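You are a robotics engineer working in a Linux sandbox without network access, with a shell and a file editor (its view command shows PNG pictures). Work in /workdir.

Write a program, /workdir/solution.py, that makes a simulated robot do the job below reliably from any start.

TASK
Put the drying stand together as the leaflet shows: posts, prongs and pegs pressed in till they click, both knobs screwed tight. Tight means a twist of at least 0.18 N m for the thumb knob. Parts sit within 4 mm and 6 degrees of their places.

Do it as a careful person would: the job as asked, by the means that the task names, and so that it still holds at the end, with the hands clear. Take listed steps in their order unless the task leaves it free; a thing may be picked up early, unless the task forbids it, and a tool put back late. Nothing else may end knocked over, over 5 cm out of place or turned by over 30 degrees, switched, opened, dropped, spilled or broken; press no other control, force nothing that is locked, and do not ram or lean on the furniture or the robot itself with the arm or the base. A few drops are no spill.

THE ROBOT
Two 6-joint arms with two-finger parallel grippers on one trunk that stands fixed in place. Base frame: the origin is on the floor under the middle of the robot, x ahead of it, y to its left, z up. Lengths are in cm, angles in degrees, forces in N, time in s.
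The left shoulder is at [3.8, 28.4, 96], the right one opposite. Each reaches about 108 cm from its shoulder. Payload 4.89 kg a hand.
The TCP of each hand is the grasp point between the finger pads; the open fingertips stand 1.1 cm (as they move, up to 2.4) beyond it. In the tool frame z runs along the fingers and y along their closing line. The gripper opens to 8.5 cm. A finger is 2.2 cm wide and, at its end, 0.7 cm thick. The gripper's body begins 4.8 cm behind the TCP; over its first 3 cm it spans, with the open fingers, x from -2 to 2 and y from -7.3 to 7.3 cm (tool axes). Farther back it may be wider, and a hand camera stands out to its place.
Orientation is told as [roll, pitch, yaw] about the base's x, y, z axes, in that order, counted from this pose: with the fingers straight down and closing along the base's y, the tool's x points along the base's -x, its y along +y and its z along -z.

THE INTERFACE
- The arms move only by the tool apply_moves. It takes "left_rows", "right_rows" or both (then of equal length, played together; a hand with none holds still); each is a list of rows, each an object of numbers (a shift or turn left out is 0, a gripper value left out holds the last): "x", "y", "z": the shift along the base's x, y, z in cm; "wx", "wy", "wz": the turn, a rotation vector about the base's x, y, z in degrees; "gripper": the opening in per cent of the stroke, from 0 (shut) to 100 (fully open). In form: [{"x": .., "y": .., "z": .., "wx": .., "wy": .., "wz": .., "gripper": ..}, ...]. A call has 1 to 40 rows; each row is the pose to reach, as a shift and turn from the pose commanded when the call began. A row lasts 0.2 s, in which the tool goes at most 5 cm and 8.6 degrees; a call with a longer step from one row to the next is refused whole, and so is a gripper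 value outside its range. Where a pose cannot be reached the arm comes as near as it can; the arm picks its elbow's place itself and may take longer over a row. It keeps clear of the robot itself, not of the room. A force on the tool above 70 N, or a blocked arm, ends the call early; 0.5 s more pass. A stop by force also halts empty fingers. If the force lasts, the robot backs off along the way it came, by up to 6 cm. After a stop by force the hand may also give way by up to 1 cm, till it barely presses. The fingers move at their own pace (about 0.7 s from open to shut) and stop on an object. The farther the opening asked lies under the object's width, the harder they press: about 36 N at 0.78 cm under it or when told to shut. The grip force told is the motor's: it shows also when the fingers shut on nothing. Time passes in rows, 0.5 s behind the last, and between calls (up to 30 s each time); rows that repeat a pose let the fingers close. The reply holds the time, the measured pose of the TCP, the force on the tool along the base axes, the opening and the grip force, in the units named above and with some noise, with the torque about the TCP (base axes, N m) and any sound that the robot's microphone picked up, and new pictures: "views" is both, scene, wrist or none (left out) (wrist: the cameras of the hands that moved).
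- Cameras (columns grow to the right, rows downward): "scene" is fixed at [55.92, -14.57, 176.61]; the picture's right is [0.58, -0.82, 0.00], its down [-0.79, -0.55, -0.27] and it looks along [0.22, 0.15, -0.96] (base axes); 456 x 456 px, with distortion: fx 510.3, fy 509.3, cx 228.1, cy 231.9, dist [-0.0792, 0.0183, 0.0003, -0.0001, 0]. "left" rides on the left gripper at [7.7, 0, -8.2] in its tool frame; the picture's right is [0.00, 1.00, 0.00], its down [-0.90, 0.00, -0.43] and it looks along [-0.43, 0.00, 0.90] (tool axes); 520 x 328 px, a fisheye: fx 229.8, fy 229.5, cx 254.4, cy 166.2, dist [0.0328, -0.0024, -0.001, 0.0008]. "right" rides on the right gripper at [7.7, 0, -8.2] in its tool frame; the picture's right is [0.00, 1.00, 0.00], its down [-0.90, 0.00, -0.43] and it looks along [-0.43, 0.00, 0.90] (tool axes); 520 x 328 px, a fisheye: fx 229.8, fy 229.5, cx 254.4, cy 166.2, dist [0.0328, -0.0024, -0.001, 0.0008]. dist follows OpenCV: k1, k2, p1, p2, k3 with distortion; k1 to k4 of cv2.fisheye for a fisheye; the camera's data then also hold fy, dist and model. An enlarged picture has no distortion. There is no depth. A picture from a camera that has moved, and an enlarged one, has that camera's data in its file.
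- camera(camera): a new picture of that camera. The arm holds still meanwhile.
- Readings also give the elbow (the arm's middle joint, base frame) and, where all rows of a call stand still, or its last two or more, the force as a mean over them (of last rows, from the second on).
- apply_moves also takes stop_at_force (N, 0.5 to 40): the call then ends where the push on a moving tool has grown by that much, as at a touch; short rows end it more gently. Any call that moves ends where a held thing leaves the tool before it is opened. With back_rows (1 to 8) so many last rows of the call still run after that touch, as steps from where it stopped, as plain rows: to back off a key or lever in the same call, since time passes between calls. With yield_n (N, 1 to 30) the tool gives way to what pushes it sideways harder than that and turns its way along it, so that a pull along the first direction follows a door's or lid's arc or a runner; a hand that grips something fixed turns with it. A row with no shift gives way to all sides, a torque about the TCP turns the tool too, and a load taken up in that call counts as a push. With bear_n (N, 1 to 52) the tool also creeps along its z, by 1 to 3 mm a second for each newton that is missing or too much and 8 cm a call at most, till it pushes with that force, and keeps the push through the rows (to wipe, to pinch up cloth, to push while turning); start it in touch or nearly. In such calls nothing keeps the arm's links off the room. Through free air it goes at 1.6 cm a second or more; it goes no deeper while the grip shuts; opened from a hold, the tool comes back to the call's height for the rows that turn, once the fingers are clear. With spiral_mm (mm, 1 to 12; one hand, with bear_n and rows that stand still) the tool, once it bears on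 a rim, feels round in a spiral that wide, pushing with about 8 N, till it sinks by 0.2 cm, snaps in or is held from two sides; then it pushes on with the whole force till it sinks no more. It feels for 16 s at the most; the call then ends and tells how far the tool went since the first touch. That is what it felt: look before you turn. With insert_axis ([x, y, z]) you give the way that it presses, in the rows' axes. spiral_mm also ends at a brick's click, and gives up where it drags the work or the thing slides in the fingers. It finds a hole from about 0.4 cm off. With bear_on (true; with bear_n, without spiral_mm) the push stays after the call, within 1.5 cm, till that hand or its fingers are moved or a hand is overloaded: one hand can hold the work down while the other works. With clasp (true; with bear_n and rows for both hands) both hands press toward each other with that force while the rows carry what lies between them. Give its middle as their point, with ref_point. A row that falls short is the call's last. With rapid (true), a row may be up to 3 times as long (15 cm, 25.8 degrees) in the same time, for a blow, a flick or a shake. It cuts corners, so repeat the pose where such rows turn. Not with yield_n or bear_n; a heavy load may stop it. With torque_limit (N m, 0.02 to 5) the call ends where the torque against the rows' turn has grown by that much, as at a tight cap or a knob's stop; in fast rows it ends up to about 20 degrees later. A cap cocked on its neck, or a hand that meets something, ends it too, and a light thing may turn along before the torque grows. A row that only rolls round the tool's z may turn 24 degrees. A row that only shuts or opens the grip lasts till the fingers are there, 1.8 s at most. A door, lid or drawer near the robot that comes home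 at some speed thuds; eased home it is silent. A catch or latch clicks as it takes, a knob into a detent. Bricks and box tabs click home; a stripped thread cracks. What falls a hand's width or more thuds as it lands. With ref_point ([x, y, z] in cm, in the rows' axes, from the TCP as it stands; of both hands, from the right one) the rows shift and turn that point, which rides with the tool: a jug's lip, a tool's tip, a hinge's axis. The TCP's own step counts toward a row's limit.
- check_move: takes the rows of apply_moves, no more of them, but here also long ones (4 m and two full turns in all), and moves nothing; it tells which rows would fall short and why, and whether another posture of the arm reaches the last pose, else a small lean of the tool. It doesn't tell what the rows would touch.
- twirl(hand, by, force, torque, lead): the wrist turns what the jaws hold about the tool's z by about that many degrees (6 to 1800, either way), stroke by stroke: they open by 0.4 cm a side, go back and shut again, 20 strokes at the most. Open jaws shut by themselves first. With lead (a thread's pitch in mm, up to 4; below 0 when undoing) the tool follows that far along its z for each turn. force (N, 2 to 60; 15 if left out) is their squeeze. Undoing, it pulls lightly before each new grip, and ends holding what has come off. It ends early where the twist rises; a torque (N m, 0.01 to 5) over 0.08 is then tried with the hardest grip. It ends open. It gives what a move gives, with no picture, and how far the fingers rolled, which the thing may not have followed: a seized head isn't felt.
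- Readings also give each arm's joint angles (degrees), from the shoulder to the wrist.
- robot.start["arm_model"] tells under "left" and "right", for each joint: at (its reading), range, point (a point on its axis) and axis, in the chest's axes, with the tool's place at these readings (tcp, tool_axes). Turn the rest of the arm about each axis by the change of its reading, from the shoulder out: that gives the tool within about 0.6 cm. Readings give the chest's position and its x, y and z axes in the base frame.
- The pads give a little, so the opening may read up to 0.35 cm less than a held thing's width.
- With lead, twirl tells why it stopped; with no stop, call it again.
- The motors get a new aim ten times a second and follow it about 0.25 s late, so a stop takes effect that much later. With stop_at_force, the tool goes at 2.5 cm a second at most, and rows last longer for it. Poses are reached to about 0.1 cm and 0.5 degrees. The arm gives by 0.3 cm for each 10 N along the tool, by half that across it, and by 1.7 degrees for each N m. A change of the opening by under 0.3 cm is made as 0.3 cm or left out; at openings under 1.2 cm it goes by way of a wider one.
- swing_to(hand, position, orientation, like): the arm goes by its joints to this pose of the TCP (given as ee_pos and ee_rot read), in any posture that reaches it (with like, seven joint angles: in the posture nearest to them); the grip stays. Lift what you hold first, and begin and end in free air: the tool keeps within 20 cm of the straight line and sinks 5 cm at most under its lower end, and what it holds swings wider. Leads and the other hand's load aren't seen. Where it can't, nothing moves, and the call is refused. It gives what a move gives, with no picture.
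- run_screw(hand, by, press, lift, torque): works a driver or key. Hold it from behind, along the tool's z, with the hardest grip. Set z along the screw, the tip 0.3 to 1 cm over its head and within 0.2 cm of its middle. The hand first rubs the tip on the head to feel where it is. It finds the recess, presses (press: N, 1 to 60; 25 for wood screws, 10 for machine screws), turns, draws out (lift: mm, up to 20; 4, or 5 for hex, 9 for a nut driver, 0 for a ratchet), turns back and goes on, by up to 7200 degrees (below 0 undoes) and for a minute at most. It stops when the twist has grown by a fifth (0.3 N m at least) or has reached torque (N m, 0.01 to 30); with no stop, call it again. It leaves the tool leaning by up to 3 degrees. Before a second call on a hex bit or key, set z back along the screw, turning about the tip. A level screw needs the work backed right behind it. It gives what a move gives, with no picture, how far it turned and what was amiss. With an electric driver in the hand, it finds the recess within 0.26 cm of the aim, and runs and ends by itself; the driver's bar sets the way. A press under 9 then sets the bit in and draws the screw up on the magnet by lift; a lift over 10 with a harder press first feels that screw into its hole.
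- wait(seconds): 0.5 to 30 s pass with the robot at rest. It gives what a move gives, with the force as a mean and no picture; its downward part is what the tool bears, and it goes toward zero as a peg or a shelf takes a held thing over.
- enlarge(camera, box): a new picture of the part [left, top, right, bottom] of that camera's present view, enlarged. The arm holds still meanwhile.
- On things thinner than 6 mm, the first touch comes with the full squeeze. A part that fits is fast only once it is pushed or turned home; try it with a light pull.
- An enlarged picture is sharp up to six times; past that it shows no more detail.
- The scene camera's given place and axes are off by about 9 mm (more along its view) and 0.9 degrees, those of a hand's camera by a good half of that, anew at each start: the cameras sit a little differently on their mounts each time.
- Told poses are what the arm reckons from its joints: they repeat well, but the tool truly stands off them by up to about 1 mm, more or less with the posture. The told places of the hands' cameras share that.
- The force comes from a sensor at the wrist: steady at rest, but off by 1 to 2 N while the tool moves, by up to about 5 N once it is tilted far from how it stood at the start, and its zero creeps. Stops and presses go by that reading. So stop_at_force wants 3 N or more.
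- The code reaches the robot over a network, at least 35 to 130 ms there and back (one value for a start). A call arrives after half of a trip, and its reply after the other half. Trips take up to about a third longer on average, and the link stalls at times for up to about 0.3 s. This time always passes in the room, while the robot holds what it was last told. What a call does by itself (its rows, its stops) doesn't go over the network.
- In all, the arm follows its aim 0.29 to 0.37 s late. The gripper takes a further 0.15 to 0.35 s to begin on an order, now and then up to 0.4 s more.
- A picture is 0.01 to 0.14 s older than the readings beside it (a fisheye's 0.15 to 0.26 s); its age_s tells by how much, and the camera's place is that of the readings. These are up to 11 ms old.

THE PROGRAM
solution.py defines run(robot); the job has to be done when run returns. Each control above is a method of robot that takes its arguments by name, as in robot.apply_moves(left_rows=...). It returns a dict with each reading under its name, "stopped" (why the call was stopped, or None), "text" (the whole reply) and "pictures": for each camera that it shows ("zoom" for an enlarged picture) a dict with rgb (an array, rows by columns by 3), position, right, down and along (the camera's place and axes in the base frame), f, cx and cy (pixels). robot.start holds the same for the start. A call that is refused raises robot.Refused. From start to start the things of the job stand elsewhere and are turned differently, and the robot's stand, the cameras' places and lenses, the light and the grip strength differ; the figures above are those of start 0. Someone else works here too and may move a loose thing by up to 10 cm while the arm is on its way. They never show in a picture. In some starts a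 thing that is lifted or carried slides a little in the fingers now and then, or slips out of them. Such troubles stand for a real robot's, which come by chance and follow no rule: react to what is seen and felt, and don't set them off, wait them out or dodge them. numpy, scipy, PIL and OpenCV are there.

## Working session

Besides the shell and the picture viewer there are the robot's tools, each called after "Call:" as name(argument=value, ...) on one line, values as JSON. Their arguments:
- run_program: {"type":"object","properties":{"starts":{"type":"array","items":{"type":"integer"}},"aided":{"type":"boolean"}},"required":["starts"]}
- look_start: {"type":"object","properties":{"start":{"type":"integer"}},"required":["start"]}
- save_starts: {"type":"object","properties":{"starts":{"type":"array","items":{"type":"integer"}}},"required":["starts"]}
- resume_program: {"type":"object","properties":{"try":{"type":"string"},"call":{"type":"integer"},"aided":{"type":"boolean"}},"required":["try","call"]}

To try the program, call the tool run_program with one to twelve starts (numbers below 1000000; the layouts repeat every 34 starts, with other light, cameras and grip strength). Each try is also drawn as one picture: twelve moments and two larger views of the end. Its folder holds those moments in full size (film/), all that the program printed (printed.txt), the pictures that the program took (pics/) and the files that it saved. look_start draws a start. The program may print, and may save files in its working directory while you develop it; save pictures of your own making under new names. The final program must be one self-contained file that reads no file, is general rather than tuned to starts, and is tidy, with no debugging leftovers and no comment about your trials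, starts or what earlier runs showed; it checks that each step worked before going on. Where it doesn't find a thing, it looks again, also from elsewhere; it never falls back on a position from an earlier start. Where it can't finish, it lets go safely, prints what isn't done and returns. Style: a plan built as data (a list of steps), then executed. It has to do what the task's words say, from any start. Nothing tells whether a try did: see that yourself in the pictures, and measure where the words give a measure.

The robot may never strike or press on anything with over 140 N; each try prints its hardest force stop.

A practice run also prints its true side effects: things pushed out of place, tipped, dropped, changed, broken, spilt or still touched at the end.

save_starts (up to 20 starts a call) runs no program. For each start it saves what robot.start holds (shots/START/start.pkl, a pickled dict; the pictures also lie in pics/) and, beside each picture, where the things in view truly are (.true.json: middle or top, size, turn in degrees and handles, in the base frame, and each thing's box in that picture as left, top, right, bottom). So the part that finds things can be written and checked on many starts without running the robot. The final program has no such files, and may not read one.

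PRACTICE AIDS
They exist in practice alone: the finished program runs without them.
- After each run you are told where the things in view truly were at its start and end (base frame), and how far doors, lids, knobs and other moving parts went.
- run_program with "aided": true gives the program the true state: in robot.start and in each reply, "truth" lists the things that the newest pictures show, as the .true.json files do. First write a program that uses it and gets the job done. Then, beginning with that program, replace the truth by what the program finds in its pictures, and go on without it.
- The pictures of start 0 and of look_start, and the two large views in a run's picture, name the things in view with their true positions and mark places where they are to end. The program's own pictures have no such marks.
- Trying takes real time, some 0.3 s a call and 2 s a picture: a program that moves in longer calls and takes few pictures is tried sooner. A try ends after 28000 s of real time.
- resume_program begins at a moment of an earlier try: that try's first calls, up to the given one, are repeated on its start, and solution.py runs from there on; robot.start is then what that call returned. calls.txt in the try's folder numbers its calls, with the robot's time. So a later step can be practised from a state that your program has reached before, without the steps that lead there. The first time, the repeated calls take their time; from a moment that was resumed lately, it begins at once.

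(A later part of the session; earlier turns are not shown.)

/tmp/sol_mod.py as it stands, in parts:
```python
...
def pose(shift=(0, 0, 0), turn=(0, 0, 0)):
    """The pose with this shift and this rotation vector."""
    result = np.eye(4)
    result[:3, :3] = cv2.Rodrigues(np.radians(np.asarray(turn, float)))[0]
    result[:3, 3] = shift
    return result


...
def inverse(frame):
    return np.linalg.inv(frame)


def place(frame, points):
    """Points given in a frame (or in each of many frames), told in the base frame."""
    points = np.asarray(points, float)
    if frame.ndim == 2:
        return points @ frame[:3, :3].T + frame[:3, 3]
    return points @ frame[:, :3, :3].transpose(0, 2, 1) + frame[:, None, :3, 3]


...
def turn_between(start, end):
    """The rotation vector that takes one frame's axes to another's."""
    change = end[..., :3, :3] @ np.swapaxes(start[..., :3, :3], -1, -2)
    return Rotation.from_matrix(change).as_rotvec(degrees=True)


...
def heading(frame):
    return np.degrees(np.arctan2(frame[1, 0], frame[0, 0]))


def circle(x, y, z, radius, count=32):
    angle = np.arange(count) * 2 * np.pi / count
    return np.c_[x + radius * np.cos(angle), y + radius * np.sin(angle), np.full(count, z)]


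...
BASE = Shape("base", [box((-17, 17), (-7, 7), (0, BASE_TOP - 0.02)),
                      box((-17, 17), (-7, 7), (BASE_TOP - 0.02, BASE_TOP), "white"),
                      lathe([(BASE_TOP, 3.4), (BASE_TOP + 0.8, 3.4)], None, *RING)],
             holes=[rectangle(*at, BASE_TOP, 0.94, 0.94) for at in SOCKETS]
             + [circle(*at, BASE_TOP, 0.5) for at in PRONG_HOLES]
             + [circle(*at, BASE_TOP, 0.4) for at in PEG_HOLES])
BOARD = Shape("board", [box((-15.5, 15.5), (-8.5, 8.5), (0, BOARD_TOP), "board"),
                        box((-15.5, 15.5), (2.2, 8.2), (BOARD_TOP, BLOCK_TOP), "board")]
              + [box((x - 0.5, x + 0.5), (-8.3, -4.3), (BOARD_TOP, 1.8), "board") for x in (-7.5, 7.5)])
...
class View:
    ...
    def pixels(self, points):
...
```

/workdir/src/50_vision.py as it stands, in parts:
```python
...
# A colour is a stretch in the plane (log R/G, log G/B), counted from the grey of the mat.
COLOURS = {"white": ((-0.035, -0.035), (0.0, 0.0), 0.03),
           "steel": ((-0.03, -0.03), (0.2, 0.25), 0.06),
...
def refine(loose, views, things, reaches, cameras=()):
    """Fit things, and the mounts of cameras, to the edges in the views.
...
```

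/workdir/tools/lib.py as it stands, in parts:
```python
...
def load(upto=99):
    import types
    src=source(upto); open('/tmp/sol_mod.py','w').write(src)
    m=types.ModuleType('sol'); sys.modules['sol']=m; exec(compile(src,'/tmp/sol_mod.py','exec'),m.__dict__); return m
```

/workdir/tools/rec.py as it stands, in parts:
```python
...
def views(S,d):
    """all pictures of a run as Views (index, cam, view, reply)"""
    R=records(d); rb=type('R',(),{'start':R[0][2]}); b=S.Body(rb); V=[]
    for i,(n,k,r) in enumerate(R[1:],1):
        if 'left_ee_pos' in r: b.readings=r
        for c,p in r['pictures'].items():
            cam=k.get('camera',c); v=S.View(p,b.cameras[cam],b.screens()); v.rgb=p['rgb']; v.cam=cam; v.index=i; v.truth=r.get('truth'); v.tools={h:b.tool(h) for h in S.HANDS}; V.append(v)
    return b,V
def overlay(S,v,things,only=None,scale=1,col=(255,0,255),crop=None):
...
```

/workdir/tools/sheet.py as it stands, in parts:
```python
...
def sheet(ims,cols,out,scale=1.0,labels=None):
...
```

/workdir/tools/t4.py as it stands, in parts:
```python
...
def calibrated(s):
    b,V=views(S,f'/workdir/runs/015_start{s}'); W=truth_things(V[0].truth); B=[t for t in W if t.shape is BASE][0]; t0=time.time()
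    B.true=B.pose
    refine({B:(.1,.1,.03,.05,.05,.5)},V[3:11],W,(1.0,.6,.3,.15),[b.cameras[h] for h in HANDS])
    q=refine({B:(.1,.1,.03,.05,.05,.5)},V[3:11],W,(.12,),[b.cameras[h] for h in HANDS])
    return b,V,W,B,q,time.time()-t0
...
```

```bash
cd /workdir; cat src/60_body.py src/70_cell.py src/dev_rec.py; cat /tmp/collect.py; for f in tools/lib.py tools/layouts.py tools/rec.py tools/t4.py tools/fake.py tools/pr.sh tools/sheet.py; do echo "#### $f"; cat $f; done
```

```text
# ---------------------------------------------------------------------------- moving

MOST_ROWS = 40


class Trouble(Exception):
    """A step did not go as planned."""


def eased(efforts):
    """Where the rows of a move lie, as shares of it, given its effort (in rows) so far at each share."""
    total = efforts[-1]
    count = int(np.ceil(total + 1.5))
    speeds = np.minimum(1, 0.35 * np.minimum(np.arange(count) + 1, count - np.arange(count)))
    while speeds.sum() < total:
        speeds = np.insert(speeds, count // 2, 1.0)
    return np.interp(np.cumsum(speeds) / speeds.sum() * total, efforts,
                     np.linspace(0, 1, len(efforts)))


class Body:
    """The robot's controls, in terms of absolute poses."""

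    def __init__(self, robot):
        self.robot = robot
        self.readings = dict(robot.start)
        self.aim = {hand: self.tool(hand) for hand in HANDS}
        self.cameras = {name: Camera() for name in (*HANDS, "scene")}
        self.sounds = []

    def tool(self, hand):
        turn = Rotation.from_euler("xyz", self.readings[hand + "_ee_rot"], degrees=True)
        return pose(self.readings[hand + "_ee_pos"], turn.as_rotvec(degrees=True)) @ TOOL_DOWN

    def gap(self, hand):
        return self.readings[hand + "_finger_gap"]

    def force(self, hand):
        return np.array(self.readings.get(hand + "_mean force") or self.readings[hand + "_contact_force"])

    def torque(self, hand):
        return np.array(self.readings[hand + "_ft_torque"])

    def send(self, hand, rows, **options):
        """One call of apply_moves; gives why it was stopped, or None."""
        self.readings = self.robot.apply_moves(**{hand + "_rows": rows}, **options)
        self.sounds += [line for line in self.readings["text"].splitlines() if "heard" in line]
        return self.readings["stopped"]

    def play(self, hand, tools, gap=None, **options):
        """Go through these poses, one a row; gives why the arm was stopped, or None."""
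        for first in range(0, len(tools), MOST_ROWS):
            chunk, aim = np.array(tools[first:first + MOST_ROWS]), self.aim[hand]
            rows, last = [], np.zeros(3)
            for shift, turn in zip(chunk[:, :3, 3] - aim[:3, 3], turn_between(aim, chunk)):
                last = min(turn, turn - 360 * unit(turn), key=lambda way: length(way - last))
                rows.append(dict(zip(("x", "y", "z", "wx", "wy", "wz"), map(float, [*shift, *last]))))
                if gap is not None:
                    rows[-1]["gripper"] = float(np.clip(100 * gap / STROKE, 0, 100))
            stopped = self.send(hand, rows, **options)
            self.aim[hand], tool = chunk[-1].copy(), self.tool(hand)
            if stopped or length(tool[:3, 3] - chunk[-1, :3, 3]) > 0.17:
                self.aim[hand][:3, 3] = tool[:3, 3]
            if length(turn_between(tool, chunk[-1])) > 1.0:
                self.aim[hand][:3, :3] = tool[:3, :3]
            if stopped:
                return stopped
        return None

    def line(self, hand, goal, step=2.5, gap=None, **options):
        """Go straight to a pose, by at most step a row."""
        start = self.aim[hand]
        shift, turn = goal[:3, 3] - start[:3, 3], turn_between(start, goal)
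        shares = eased([0, max(length(shift) / step, length(turn) / 6, 0.01)])
        tools = [shifted(turned(start, share * turn, start[:3, 3]), share * shift) for share in shares]
        return self.play(hand, tools + tools[-1:], gap, **options)

    def shift(self, hand, shift, step=2.5, **options):
        return self.line(hand, shifted(self.aim[hand], shift), step, **options)

    def follow(self, hand, corners, gap=None):
        """Go along a path in joint space, slowing down at its corners."""
        tools = []
        for start, end in zip(corners, corners[1:]):
            fine = forward(hand, np.linspace(start, end, 60))[0]
            efforts = np.maximum(length(np.diff(fine[:, :3, 3], axis=0)) / 4.2,
                                 length(turn_between(fine[:-1], fine[1:])) / 7.5) + 1e-6
            shares = eased(np.r_[0, np.cumsum(efforts)])
            tools += list(forward(hand, start + shares[:, None] * (end - start))[0])
        return self.play(hand, tools + tools[-1:], gap)

    def grip(self, hand, gap):
        """Set the fingers' opening and wait for them."""
        return self.send(hand, [{"gripper": float(np.clip(100 * gap / STROKE, 0, 100))}])

    def screens(self):
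        """The spheres of both arms and hands, which hide things from the cameras."""
        spheres = []
        for hand in HANDS:
            tool, on_hand = self.tool(hand), hand_spheres(self.gap(hand))[:-2]
            spheres += [np.c_[place(tool, on_hand[:, :3]), on_hand[:, 3]],
                        np.c_[forward(hand, solve(hand, tool))[1][0], ARM_RADII]]
        return np.vstack(spheres)

    def look(self, camera):
        picture = self.robot.camera(camera=camera)["pictures"][camera]
        return View(picture, self.cameras[camera], self.screens())

    def zoom(self, camera, view, points):
        """An enlarged picture of the part of a fresh view that shows these points."""
        pixels = view.pixels(np.asarray(points))
        half = np.clip(np.ptp(pixels, axis=0).max() / 2, view.size[0] / 11, view.size.min() / 2 - 1)
        middle = np.clip((pixels.min(axis=0) + pixels.max(axis=0)) / 2, half, view.size - half - 1)
        corners = [round(value) for value in (*(middle - half), *(middle + half))]
        picture = self.robot.enlarge(camera=camera, box=corners)["pictures"]["zoom"]
        return View(picture, self.cameras[camera], self.screens())


# ---------------------------------------------------------------------------- getting about

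PARKED = {"left": tool_pose((42, 47, 108), 0, 0), "right": tool_pose((42, -47, 108), 0, 0)}
UNSEEN = box((61, 140), (-110, 110), (0, 95))


class Cell:
    """The robot among the things that it knows of."""

    def __init__(self, robot):
        self.body = Body(robot)
        self.things = []
        self.held = {}

    def all(self, shape):
        return [thing for thing in self.things if thing.shape is shape]

    def solids(self, *without):
        known = [solid for thing in self.things if thing not in without for solid in thing.solids]
        return ROOM + (known if self.things else [UNSEEN])

    def is_parked(self, hand):
        return length(self.body.tool(hand)[:3, 3] - PARKED[hand][:3, 3]) < 2

    def travel(self, hand, goal, gap=None):
        """Take a hand, with what it holds, to a pose by a free path, the other arm out of the way."""
        other = HANDS[hand == "left"]
        if goal is not PARKED[hand] and not self.is_parked(other):
            self.travel(other, PARKED[other])
        body, part = self.body, self.held.get(hand)
        start = body.aim[hand]
        spheres = [hand_spheres(body.gap(hand))]
        if gap is not None:
            spheres.append(hand_spheres(gap))
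        if part:
            spheres.append(load_spheres(part.shape, part.grip))
        solids = self.solids(part) + arm_solids(other, body.tool(other))
        corners = Router(hand, np.vstack(spheres), solids, start, goal).path()
        if not corners:
            raise Trouble("no free path")
        stopped = body.follow(hand, corners, gap)
        if stopped:
            raise Trouble(stopped)

    def park(self):
        for hand in HANDS:
            if not self.is_parked(hand):
                self.travel(hand, PARKED[hand])

    def viewpoint(self, hand, point, distance, aside, tilt):
        """A free pose from which the hand's camera sees a point, turned aside from the arm's line."""
        line = outward_to(hand, point)
        tool = tool_pose(point, np.degrees(np.arctan2(line[1], line[0])) + aside, tilt)
        tool = tool @ pose(-CAMERA - distance * unit(np.array([-0.2, 0, 1])))
        shifts = sorted(itertools.product(range(0, 40, 2), range(0, 20, 2)), key=lambda s: np.hypot(*s))
        tools = np.array([shifted(tool, up * UP - back * line) for back, up in shifts])
        joints = solve(hand, tools)
        room = arm_clearance(hand, joints, hand_spheres(STROKE), self.solids())
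        free = np.flatnonzero((room > SAFE + 0.2) & (joints[:, 2] > 22))
        return tools[free[0]] if len(free) else None

    def views_of(self, hand, point, distance, angles):
        """Pictures of a point from the hand's camera, one for each pair of (aside, tilt) in reach."""
        views = []
        for aside, tilt in angles:
            tool = self.viewpoint(hand, point, distance, aside, tilt)
            if tool is not None:
                self.travel(hand, tool, STROKE)
                views.append(self.body.look(hand))
        return views


# ---- development recorder
import pickle as _pk, time as _tm, traceback as _tb
class _Rec:
    def __init__(s, robot):
        s._r = robot; s.start = robot.start; s.Refused = robot.Refused; s.log = []
        s._put('start', {}, robot.start)
    def _put(s, name, k, r):
        r = dict(r); r['pictures'] = {c: {**p, 'rgb': cv2.imencode('.png', p['rgb'])[1]} for c, p in (r.get('pictures') or {}).items()}
        with open('rec.pkl', 'wb' if name == 'start' else 'ab') as f: _pk.dump((name, k, r), f)
        s.log.append(name); s.last = r
    def __getattr__(s, name):
        def call(**k):
            r = getattr(s._r, name)(**k); s._put(name, k, r); return r
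        return call
_run = run
def run(robot):
    global REC
    REC = _Rec(robot); t = _tm.time(), _tm.process_time()
    try: _run(REC)
    except Exception: _tb.print_exc(file=__import__('sys').stdout)
    print('wall %.0f cpu %.0f' % (_tm.time() - t[0], _tm.process_time() - t[1]))
def run(robot):
    c=Cell(robot); b=c.body
    c.park()
    v=b.look('scene'); T=robot.last['truth']
    b.zoom('scene',v,[(64,-35,74),(95,-35,74),(64,15,74),(95,15,90)])
    b.zoom('scene',v,[(64,0,74),(95,0,74),(64,50,74),(95,50,74)])
    sh={'base':BASE,'rail':RAIL,'holder':HOLDER,'post':POST,'knob':KNOB,'prong':PRONG,'peg':PEG}
    for t in T:
        for k,s in sh.items():
            if t['name'].endswith(k):
                c.things.append(Thing(s,pose((*t['centre'][:2],t['foot_top_z'][0]),(0,0,t['yaw']))))
    p=max(c.all(POST),key=lambda t:t.pose[1,3]); by=p.pose[1,3]-12.5
    c.things.append(Thing(BOARD,pose((p.pose[0,3]-5.2,by,74),(0,0,-90))))
    c.things.append(Thing(LEAFLET,pose((108,by+20,74),(0,0,-80))))
    B=c.all(BASE)[0]
    for h in HANDS:
        vs=c.views_of(h,B.middle+(0,0,1.5),28,[(-65,0),(0,28),(0,-15),(65,0)]); print(h,len(vs),[v.eye.round() for v in vs])
    print(len(c.views_of('right',c.all(BOARD)[0].middle,32,[(0,10)])))
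    for t in c.all(RAIL)+c.all(KNOB)+c.all(HOLDER):
        vs=c.views_of('right',t.middle,{'rail':25,'knob':21,'holder':24}[t.shape.name],[(35,5),(-35,5)]); print(t.shape.name,[length(v.eye-t.middle).round() for v in vs])
#### tools/lib.py
import glob,sys,os
sys.path.insert(0,'/workdir/tools')
def source(upto=99):
    return ''.join(open(f).read() for f in sorted(glob.glob('/workdir/src/[0-9]*.py')) if int(os.path.basename(f)[:2])<=upto)
def load(upto=99):
    import types
    src=source(upto); open('/tmp/sol_mod.py','w').write(src)
    m=types.ModuleType('sol'); sys.modules['sol']=m; exec(compile(src,'/tmp/sol_mod.py','exec'),m.__dict__); return m
#### tools/layouts.py
import json,pickle,glob,numpy as np
def truth(s):
    T={}
    out=[]
    for cam in('scene','left','right'):
        for t in json.load(open(f'/workdir/shots/{s}/pics/000_{cam}.true.json'))['things']:
            k=(t['name'],tuple(t['centre']))
            if k not in T: T[k]=1; out.append(t)
    return out
def start(s): return pickle.load(open(f'/workdir/shots/{s}/start.pkl','rb'))
if __name__=='__main__':
    for s in range(24):
        T=truth(s); st=start(s)
        f=lambda n:' '.join('(%.1f,%.1f,%.1f y%d%s)'%(*t['centre'],t['yaw'],' t%d'%t['tilt'] if t['tilt'] else '') for t in T if n in t['name'])
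        print(s,'B',f('base'),'R',f('rail'),'H',f('holder'),'K',f('knob'),'P',f('post')[:22], len(T), 'cam',np.round(st['pictures']['scene']['position']))
#### tools/rec.py
from lib import *
import pickle,cv2,numpy as np
from sheet import sheet
def records(d):
    out=[]
    with open(d+'/rec.pkl','rb') as f:
        while True:
            try: n,k,r=pickle.load(f)
            except EOFError: return out
            for p in r['pictures'].values(): p['rgb']=cv2.imdecode(p['rgb'],1)
            out.append((n,k,r))
def views(S,d):
    """all pictures of a run as Views (index, cam, view, reply)"""
    R=records(d); rb=type('R',(),{'start':R[0][2]}); b=S.Body(rb); V=[]
    for i,(n,k,r) in enumerate(R[1:],1):
        if 'left_ee_pos' in r: b.readings=r
        for c,p in r['pictures'].items():
            cam=k.get('camera',c); v=S.View(p,b.cameras[cam],b.screens()); v.rgb=p['rgb']; v.cam=cam; v.index=i; v.truth=r.get('truth'); v.tools={h:b.tool(h) for h in S.HANDS}; V.append(v)
    return b,V
def overlay(S,v,things,only=None,scale=1,col=(255,0,255),crop=None):
    im=cv2.resize(v.rgb,None,fx=scale,fy=scale,interpolation=cv2.INTER_CUBIC); U=[]
    for t in only or things:
        far=S.length(t.middle-v.eye)
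        e=S.visible_outline(t,v,things,max(5*far/v.focal[0]/scale,t.shape.girth/200))
        if len(e):
            u=(v.pixels(S.place(t.pose,e.points))+.5)*scale-.5; U.append(u)
            for x,y in u: cv2.circle(im,(int(round(x)),int(round(y))),0,col,-1)
    if crop and U:
        c=np.vstack(U); c=((c.min(0)+c.max(0))/2).astype(int); x=max(0,min(c[0]-crop//2,im.shape[1]-crop)); y=max(0,min(c[1]-crop//2,im.shape[0]-crop)); im=im[y:y+crop,x:x+crop]
    return im
#### tools/t4.py
from rec import *
import time
S=load(70); globals().update({k:v for k,v in S.__dict__.items() if k[:2]!="__"})
sh={'base':BASE,'rail':RAIL,'holder':HOLDER,'post':POST,'knob':KNOB,'prong':PRONG,'peg':PEG}
def truth_things(T):
    W=[]
    for t in T:
        for k,s in sh.items():
            if t['name'].endswith(k):
                W.append(Thing(s,pose((*t['centre'][:2],t['foot_top_z'][0]),(0,0,t['yaw'])))); W[-1].t=t
    p=max((t for t in W if t.shape is POST),key=lambda t:t.pose[1,3]); by=p.pose[1,3]-12.5
    W.append(Thing(BOARD,pose((p.pose[0,3]-5.2,by,74),(0,0,-90)))); return W
def calibrated(s):
    b,V=views(S,f'/workdir/runs/015_start{s}'); W=truth_things(V[0].truth); B=[t for t in W if t.shape is BASE][0]; t0=time.time()
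    B.true=B.pose
    refine({B:(.1,.1,.03,.05,.05,.5)},V[3:11],W,(1.0,.6,.3,.15),[b.cameras[h] for h in HANDS])
    q=refine({B:(.1,.1,.03,.05,.05,.5)},V[3:11],W,(.12,),[b.cameras[h] for h in HANDS])
    return b,V,W,B,q,time.time()-t0
if __name__=='__main__':
  out={}
  for s in (1,2,4,6,8,10,13,15,17,22):
    b,V,W,B,q,dt=calibrated(s)
    print(s,(B.pose[:3,3]-B.true[:3,3]).round(2),turn_between(B.true,B.pose).round(2),'q %.2f'%q[B],b.cameras['left'].mount.round(2),b.cameras['right'].mount.round(2),'%.1fs'%dt)
    g=lambda xs,ys,z:np.array([(x,y,z) for x in xs for y in ys])
    pts={'base':g(np.linspace(-10,8,9),[1,2],3.5),'board':np.vstack([g(np.linspace(-14,14,9),[-3,-1,1],.8)]),'rail':g(np.linspace(-9,9,9),[0],1.2),'knob':np.vstack([g([-.6,.6],[-.6,.6],2),circle(0,0,1,1.5,8)]),
         'post':np.vstack([circle(0,0,z,.9,4) for z in(4,8,13)]),'prong':np.vstack([circle(0,0,z,.3,4) for z in(5,8,13)]),'peg':np.vstack([circle(0,0,z,.3,4) for z in(4,6,8)])}
    for v in V[3:]:
        for t in W:
            if t.shape.name in pts and not getattr(t,'t',{}).get('tilt'):
                X=place(t.pose,pts[t.shape.name]); X=X[v.shows(X,[x for o in W if o is not t or t.shape.name in('knob','post','board') for x in o.solids])&(length(X-v.eye)<32)]
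                out.setdefault(t.shape.name,[]).append(v.sample(v.hues,v.pixels(X)))
        for n,X in (('table',g([66,72,80],W[-1].pose[1,3]-np.array([26,29,32]),74)),('mat',g([65,66],W[-1].pose[1,3]+np.array([14,16]),74))):
            X=X[v.shows(X,[x for o in W for x in o.solids])]; out.setdefault(n,[]).append(v.sample(v.hues,v.pixels(X)))
  for k,x in out.items():
    x=np.vstack(x); m=np.median(x,0); x=x[length(x[:,:2]-m[:2])<.2]; u,sv,vt=np.linalg.svd(x[:,:2]-x[:,:2].mean(0),full_matrices=False); t=(x[:,:2]-m[:2])@vt.T
    print('%6s'%k,len(x),m.round(3),'ends',(m[:2]+np.percentile(t[:,0],5)*vt[0]).round(3),(m[:2]+np.percentile(t[:,0],95)*vt[0]).round(3),'perp',np.percentile(t[:,1],[5,95]).round(3))
#### tools/fake.py
"""kinematic stand-in for quick smoke tests"""
from lib import *; from layouts import truth,start
import numpy as np
from scipy.spatial.transform import Rotation as Rot
class Fake:
    class Refused(Exception): pass
    def __init__(s,n):
        s.start=start(n); s.st=dict(s.start); s.n=n; s.t=0
    def apply_moves(s,**k):
        for h in('left','right'):
            rows=k.get(h+'_rows')
            if not rows: continue
            P=np.array([[0,0,0]]+[[r.get(a,0) for a in 'xyz'] for r in rows]); W=Rot.from_rotvec([[0,0,0]]+[[r.get('w'+a,0) for a in 'xyz'] for r in rows],degrees=True)
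            assert len(rows)<=40 and np.linalg.norm(np.diff(P,axis=0),axis=1).max()<=5 and np.degrees((W[1:]*W[:-1].inv()).magnitude()).max()<8.6
            s.st[h+'_ee_pos']=list(s.st[h+'_ee_pos']+P[-1]); s.st[h+'_ee_rot']=list((W[-1]*Rot.from_euler('xyz',s.st[h+'_ee_rot'],degrees=True)).as_euler('xyz',degrees=True))
            s.t+=.2*len(rows)+.5; print('   move',h,len(rows),np.round(s.st[h+'_ee_pos']),np.round(s.st[h+'_ee_rot']),round(s.t))
        return dict(s.st,pictures={})
    def camera(s,camera): return dict(pictures={camera:s.start['pictures'][camera]},truth=truth(s.n))
    def enlarge(s,camera,box): return dict(pictures={'zoom':s.start['pictures'][camera]})
if __name__=='__main__':
    os.chdir('/tmp'); g={'__name__':'__main__'}; exec(compile(open('/workdir/solution.py').read(),'/workdir/solution.py','exec'),g); g['run'](Fake(int(sys.argv[1])))
#### tools/pr.sh
#!/bin/bash
d=$(ls -d /workdir/runs/* | tail -1); echo $d
sed -e 's/contact_force[^|]*| //' -e 's/the commanded pose now lies.*//' -e 's/ft_torque/tq/; s/finger_gap/gap/; s/mean force/F/; s/ee_//g' $d/printed.txt | cut -c1-${1:-230}
#### tools/sheet.py
import sys,pickle,cv2,numpy as np
def sheet(ims,cols,out,scale=1.0,labels=None):
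    H=max(i.shape[0] for i in ims);W=max(i.shape[1] for i in ims)
    rows=(len(ims)+cols-1)//cols
    S=np.zeros((rows*H,cols*W,3),np.uint8)
    for k,i in enumerate(ims):
        r,c=divmod(k,cols);S[r*H:r*H+i.shape[0],c*W:c*W+i.shape[1]]=i
        if labels: cv2.putText(S,str(labels[k]),(c*W+3,r*H+14),0,0.5,(255,0,255),1)
    if scale!=1: S=cv2.resize(S,None,fx=scale,fy=scale,interpolation=cv2.INTER_AREA if scale<1 else cv2.INTER_CUBIC)
    cv2.imwrite(out,S[...,::-1])
if __name__=='__main__':
    L=pickle.load(open(sys.argv[1]+'/log.pkl','rb'))
    cols=int(sys.argv[2]); sc=float(sys.argv[3]); tags=sys.argv[4:]
    L=[l for l in L if not tags or l['tag'] in tags]
    sheet([l['pic']['rgb'] for l in L],cols,'/workdir/pics/sheet.png',sc,[l['tag'] for l in L])
```

View /workdir/start0/pics/000_scene.png

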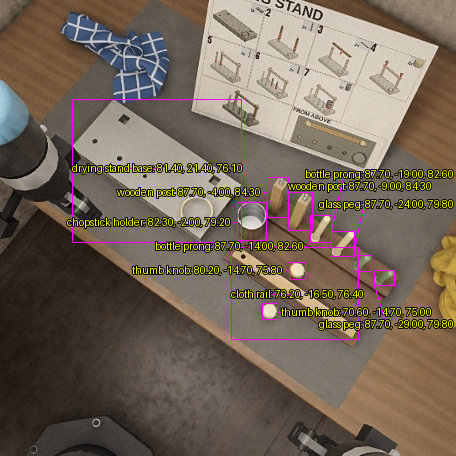

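```bash
cd /workdir; cat > tools/t5.py <<'E'
from rec import *
S=load(70)
b,V=views(S,'/workdir/runs/015_start'+sys.argv[1])
sheet([v.rgb for v in V[3:20]],4,'/workdir/pics/sheet.png',0.9,list(range(3,20)))
print([v.rgb.shape for v in V[:3]])
for t in V[0].truth: print(t)
E
python tools/t5.py 8; cat src/exp_core.py | head -60; nproc
```

```text
[(456, 456, 3), (456, 456, 3), (456, 456, 3)]
{'name': 'drying stand base', 'centre': [83.2, 25.5, 76.1], 'size': [34.0, 14.0, 4.3], 'yaw': -91.0, 'tilt': 0, 'foot_top_z': [74.0, 78.3]}
{'name': 'cloth rail', 'centre': [75.3, -23.3, 76.1], 'size': [28.0, 2.2, 1.2], 'yaw': -93.0, 'tilt': 6, 'foot_top_z': [74.0, 78.1]}
{'name': 'chopstick holder', 'centre': [82.4, -2.5, 79.2], 'size': [5.4, 5.4, 8.8], 'yaw': 79.0, 'tilt': 0, 'foot_top_z': [74.8, 83.6]}
{'name': 'wooden post', 'centre': [87.7, 1.0, 84.3], 'size': [1.8, 1.8, 19.0], 'yaw': -90.0, 'tilt': 0, 'foot_top_z': [74.8, 93.8]}
{'name': 'thumb knob', 'centre': [83.3, -13.5, 75.8], 'size': [3.0, 2.9, 2.0], 'yaw': -65.0, 'tilt': 0, 'foot_top_z': [74.8, 76.8]}
{'name': 'wooden post', 'centre': [87.7, -4.0, 84.3], 'size': [1.8, 1.8, 19.0], 'yaw': -90.0, 'tilt': 0, 'foot_top_z': [74.8, 93.8]}
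{'name': 'thumb knob', 'centre': [81.7, -23.5, 75.8], 'size': [3.0, 2.9, 2.0], 'yaw': 180.0, 'tilt': 0, 'foot_top_z': [74.8, 76.8]}
{'name': 'bottle prong', 'centre': [87.7, -9.0, 82.6], 'size': [1.9, 1.9, 15.0], 'yaw': 180.0, 'tilt': 0, 'foot_top_z': [75.1, 90.1]}
{'name': 'bottle prong', 'centre': [87.7, -14.0, 82.6], 'size': [1.9, 1.9, 15.0], 'yaw': 180.0, 'tilt': 0, 'foot_top_z': [75.1, 90.1]}
{'name': 'glass peg', 'centre': [87.7, -19.0, 79.8], 'size': [1.9, 1.9, 9.5], 'yaw': 180.0, 'tilt': 0, 'foot_top_z': [75.1, 84.6]}
{'name': 'glass peg', 'centre': [87.7, -24.0, 79.8], 'size': [1.9, 1.9, 9.5], 'yaw': 180.0, 'tilt': 0, 'foot_top_z': [75.1, 84.6]}
import pickle, time
import numpy as np, cv2
from scipy.spatial.transform import Rotation as Rot
R0 = np.diag([-1., 1., -1.])
def rotv(v): return Rot.from_rotvec(np.radians(v)).as_matrix()
def tool(yaw=0, tilt=0):
    return rotv([0,0,yaw]) @ rotv([0,-tilt,0]) @ R0
class Exp:
    def __init__(s, robot):
        s.r = robot; s.last = robot.start; s.n = 0; s.log = []
    def pose(s, h):
        return np.array(s.last[h+'_ee_pos']), Rot.from_euler('xyz', s.last[h+'_ee_rot'], degrees=True).as_matrix() @ R0
    def call(s, name, **k):
        r = getattr(s.r, name)(**k)
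        if 'left_ee_pos' in r or 'right_ee_pos' in r:
            s.last = {**s.last, **r}
        return r
    def rows(s, h, p, R, step=4.0, turn=7.0):
        p0, Ra = s.pose(h)
        d = np.array(p, float) - p0
        w = np.degrees(Rot.from_matrix(R @ Ra.T).as_rotvec())
        n = int(max(1, np.ceil(np.linalg.norm(d)/step), np.ceil(np.linalg.norm(w)/turn)))
        return [dict(zip(('x','y','z','wx','wy','wz'), map(float, np.r_[d, w]*(i+1)/n))) for i in range(n)]
    def move(s, h, p, R=None, grip=None, step=4.0, hold=1, show=False, **k):
        if R is None: R = s.pose(h)[1]
        while True:
            rows = s.rows(h, p, R, step)
            if len(rows) + hold <= 40: break
            s.call('apply_moves', **{h+'_rows': rows[:30]})
        rows += [dict(rows[-1]) for _ in range(hold)]
        if grip is not None:
            for r in rows: r['gripper'] = grip
        r = s.call('apply_moves', **{h+'_rows': rows}, **k)
        if show or r['stopped']: s.show(h, r)
        return r
    def show(s, h, r):
        print(' | '.join(l for l in r['text'].split('\n') if not l.startswith(('right_' if h=='left' else 'left_', 'chest')) and 'elbow' not in l))
    def grip(s, h, g, show=True):
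        r = s.call('apply_moves', **{h+'_rows': [{'gripper': g}]})
        if show: s.show(h, r)
        return r
    def pic(s, cam, tag, box=None):
        r = s.r.camera(camera=cam) if box is None else s.r.enlarge(camera=cam, box=[int(v) for v in box])
        p = r['pictures'][cam if box is None else 'zoom']
        s.log.append(dict(tag=tag, cam=cam, pic=p, box=box, truth=r.get('truth'), last={k: v for k, v in s.last.items() if k not in ('pictures','arm_model','truth')}))
        return p
    def save(s):
        pickle.dump(s.log, open('log.pkl', 'wb'))
def tr(r,*names):
    for t in r['truth']:
        if any(n in t['name'] for n in names): print('   T',{k:v for k,v in t.items() if k not in('size','box')})
def _show(s,h,r):
    keep=('time',h+'_ee',h+'_contact',h+'_mean',h+'_ft',h+'_finger')
    print(' | '.join(l.replace(h+'_','') for l in r['text'].split('\n') if l.startswith(keep) or not l.startswith(('left_','right_','chest','left j','right j'))))
Exp.show=_show
2
```

View /workdir/pics/sheet.png

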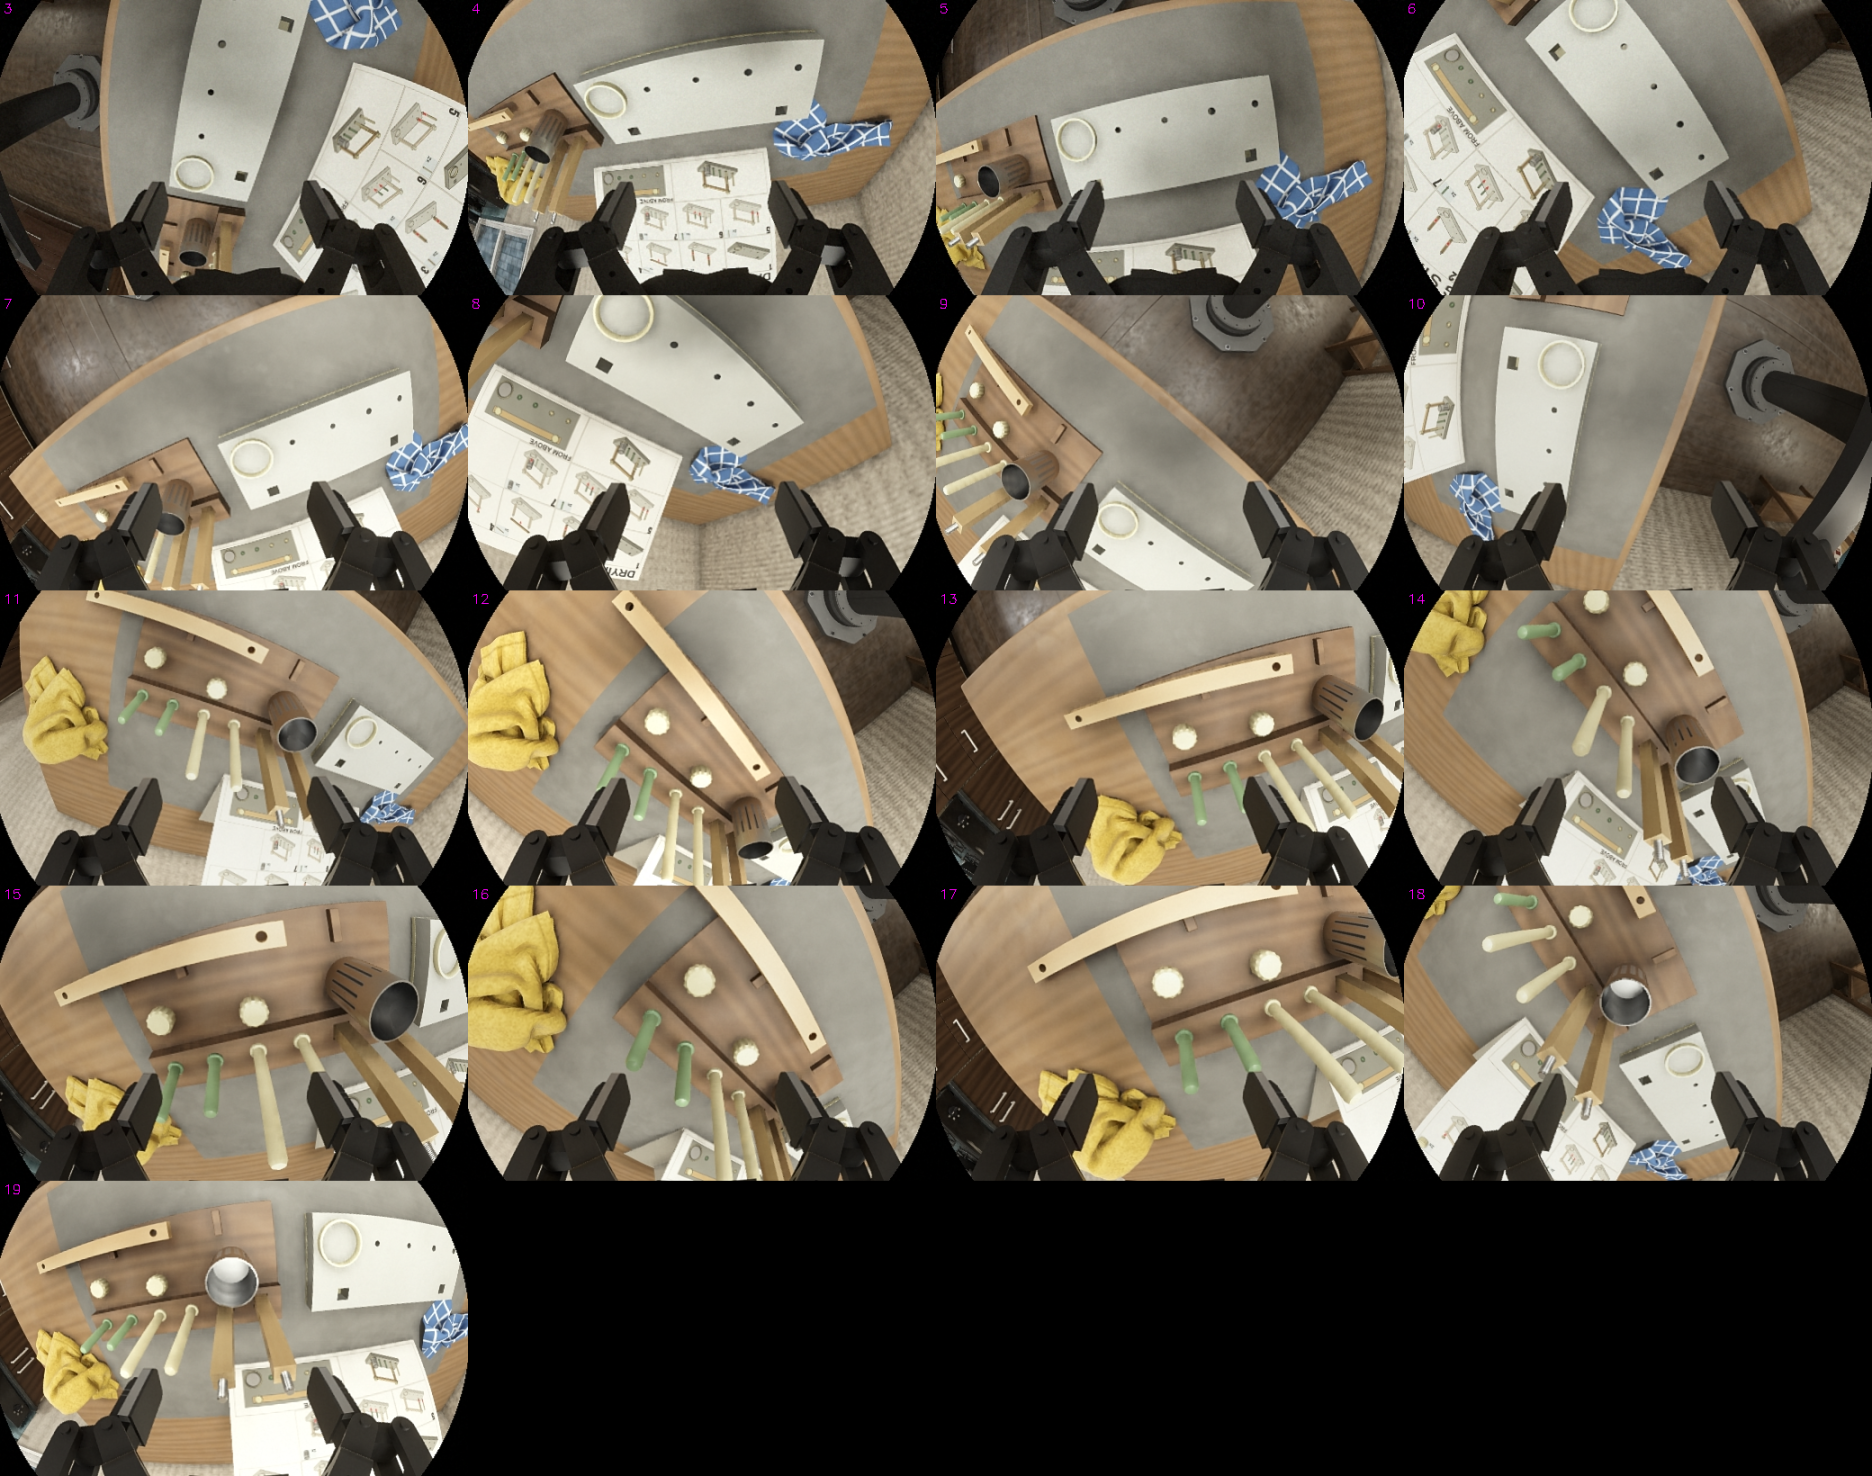

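```bash
cd /workdir; python - <<'E'
import re
s=open('src/50_vision.py').read()
a=s.index('COLOURS = {'); b=s.index('TONES =')
s=s[:a]+'''COLOURS = {"white": ((-0.07, -0.02), (0.015, 0.015), 0.03),
           "steel": ((-0.04, -0.04), (0.27, 0.33), 0.07),
           "cream": ((-0.03, 0.13), (0.09, 0.36), 0.035),
           "wood": ((0.11, 0.19), (0.29, 0.46), 0.033),
           "board": ((0.2, 0.14), (0.3, 0.27), 0.028),
           "green": ((-0.18, 0.25), (-0.29, 0.41), 0.055),
           "yellow": ((0.13, 0.75), (0.26, 1.4), 0.1),
           "blue": ((-0.28, -0.36), (-0.65, -0.9), 0.12)}
'''+s[b:]
open('src/50_vision.py','w').write(s)
E
cat > tools/t6.py <<'E'
from t4 import *
s=int(sys.argv[1])
b,V,W,B,q,dt=calibrated(s); print(q[B],dt)
board=W[-1]
hv=V[11:]
loose={board:(.3,.3,.001,.001,.001,1)}
print(refine(loose,hv,W,(1,.5,.25,.15)).values(),board.pose[:3,3],heading(board.pose))
for t in W:
    if t.shape not in (BASE,BOARD) and not t.t['tilt']:
        p0=t.pose
        q=refine({t:(.3,.3,.1,1,1,3)},hv,W,(.5,.25,.15))
        print(t.shape.name,'%.2f'%q[t],(t.pose[:3,3]-p0[:3,3]).round(2),turn_between(p0,t.pose).round(1),place(inverse(board.pose),t.pose[:3,3]).round(2))
ims=[overlay(S,V[i],W,scale=3)[100:900,200:1400] for i in map(int,sys.argv[2:])]
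sheet(ims,1,'/workdir/pics/sheet.png')
E
python tools/t6.py 2 15 18
```

```text
0.9191438763376932 0.4630765914916992
dict_values([np.float64(0.4727463312368973)]) [ 82.40698291 -16.57502787  74.00018532] -89.7843011056996
rail 0.70 [-0.13 -0.09 -0.02] [ 0.  -0.7  0. ] [-0.   -6.33  1.78]
holder 0.55 [-0.23 -0.06 -0.17] [-0.3  1.7 -2.9] [-10.02  -1.3    0.63]
post 0.92 [-0.15 -0.07  0.02] [-0.1 -0.1  0.3] [-12.48   5.19   0.82]
knob 0.55 [-0.16 -0.04  0.1 ] [ 0.2 -0.   0.1] [  0.71 -12.87   0.1 ]
post 0.92 [-0.16 -0.09 -0.01] [-0.1 -0.1  0.1] [-7.47  5.16  0.79]
knob 0.65 [-0.08 -0.09  0.12] [-0.1 -0.3 -0.3] [0.52 0.41 0.92]
prong 0.85 [-0.13 -0.09  0.04] [-0.1 -0.5 -0.1] [-2.47  5.18  1.14]
prong 0.88 [-0.14 -0.09  0.09] [-0.1 -0.2 -0.5] [2.54 5.14 1.19]
peg 0.90 [-0.08 -0.13  0.  ] [-0.4 -0.9 -0.4] [7.57 5.18 1.1 ]
peg 0.91 [-0.09 -0.13  0.03] [-0.5 -0.9 -0.1] [12.58  5.16  1.13]
```

View /workdir/pics/sheet.png

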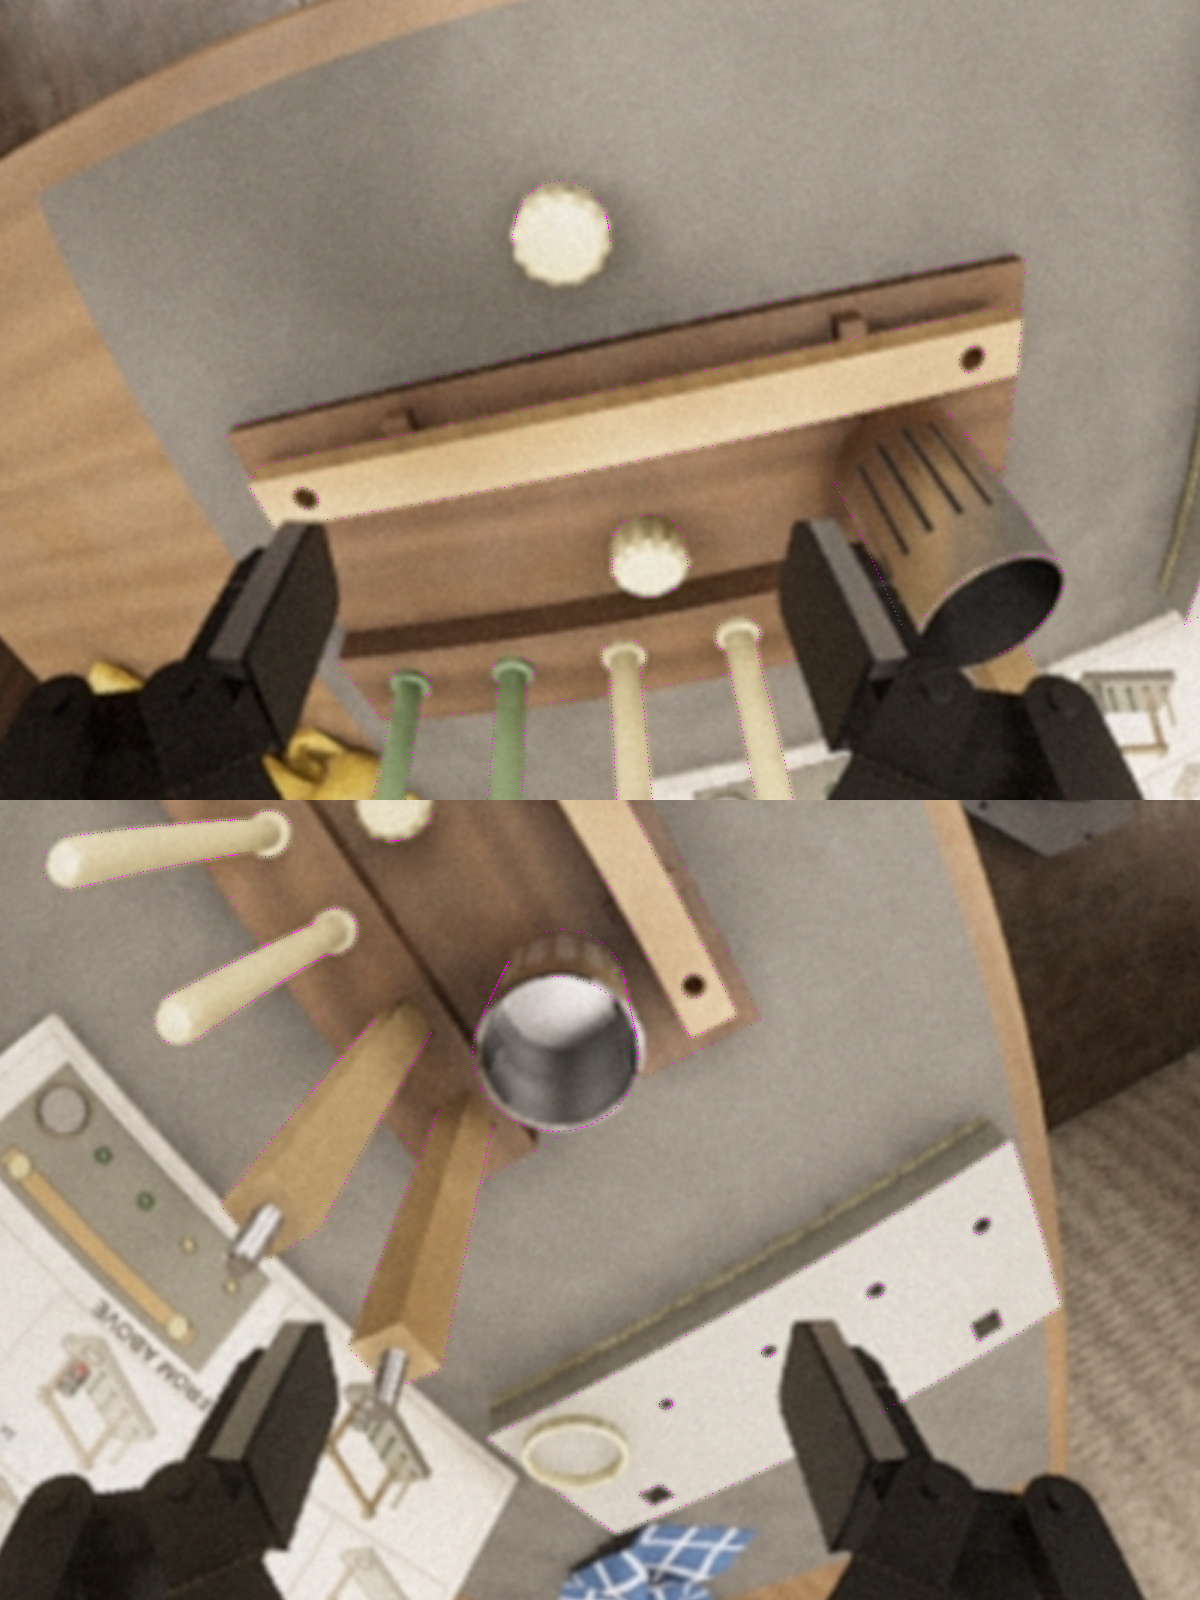

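```bash
cd /workdir; cat > tools/t7.py <<'E'
from t4 import *
s=int(sys.argv[1])
b,V,W,B,q,dt=calibrated(s)
board=W[-1]; hv=V[11:]
refine({board:(.3,.3,.001,.001,.001,1)},hv,W,(1,.5,.25,.15))
def ortho(v,F,xr,yr,z,k=30,vert=None):
    X,Y=np.meshgrid(np.arange(xr[0],xr[1],1/k),np.arange(yr[1],yr[0],-1/k))
    P=np.stack([X,Y,np.full_like(X,z)],-1) if vert is None else np.stack([X,np.full_like(X,z),Y],-1)
    u=v.pixels(place(F,P.reshape(-1,3))).reshape(*X.shape,2).astype(np.float32)
    im=cv2.remap(v.rgb,u,None,cv2.INTER_CUBIC)
    for x in range(int(np.ceil(xr[0])),int(xr[1])+1):
        for y in range(int(np.ceil(yr[0])),int(yr[1])+1):
            cv2.circle(im,(int((x-xr[0])*k),int((yr[1]-y)*k)),2 if x%5==0 and y%5==0 else 1,(0,255,255) if x%5==0 or y%5==0 else (0,0,255),-1)
    return im
if __name__=='__main__':
    ims=[];lab=[]
    for i,z in ((15,.8),(15,2.6),(16,.8),(16,2.6),(13,1.8),(19,1.8)):
        ims.append(ortho(V[i],board.pose,(-17,17),(-10,10),z,26)); lab.append((i,z))
    sheet(ims,2,'/workdir/pics/sheet.png',1,lab)
E
python tools/t7.py 8
```

```text
(no output)
```

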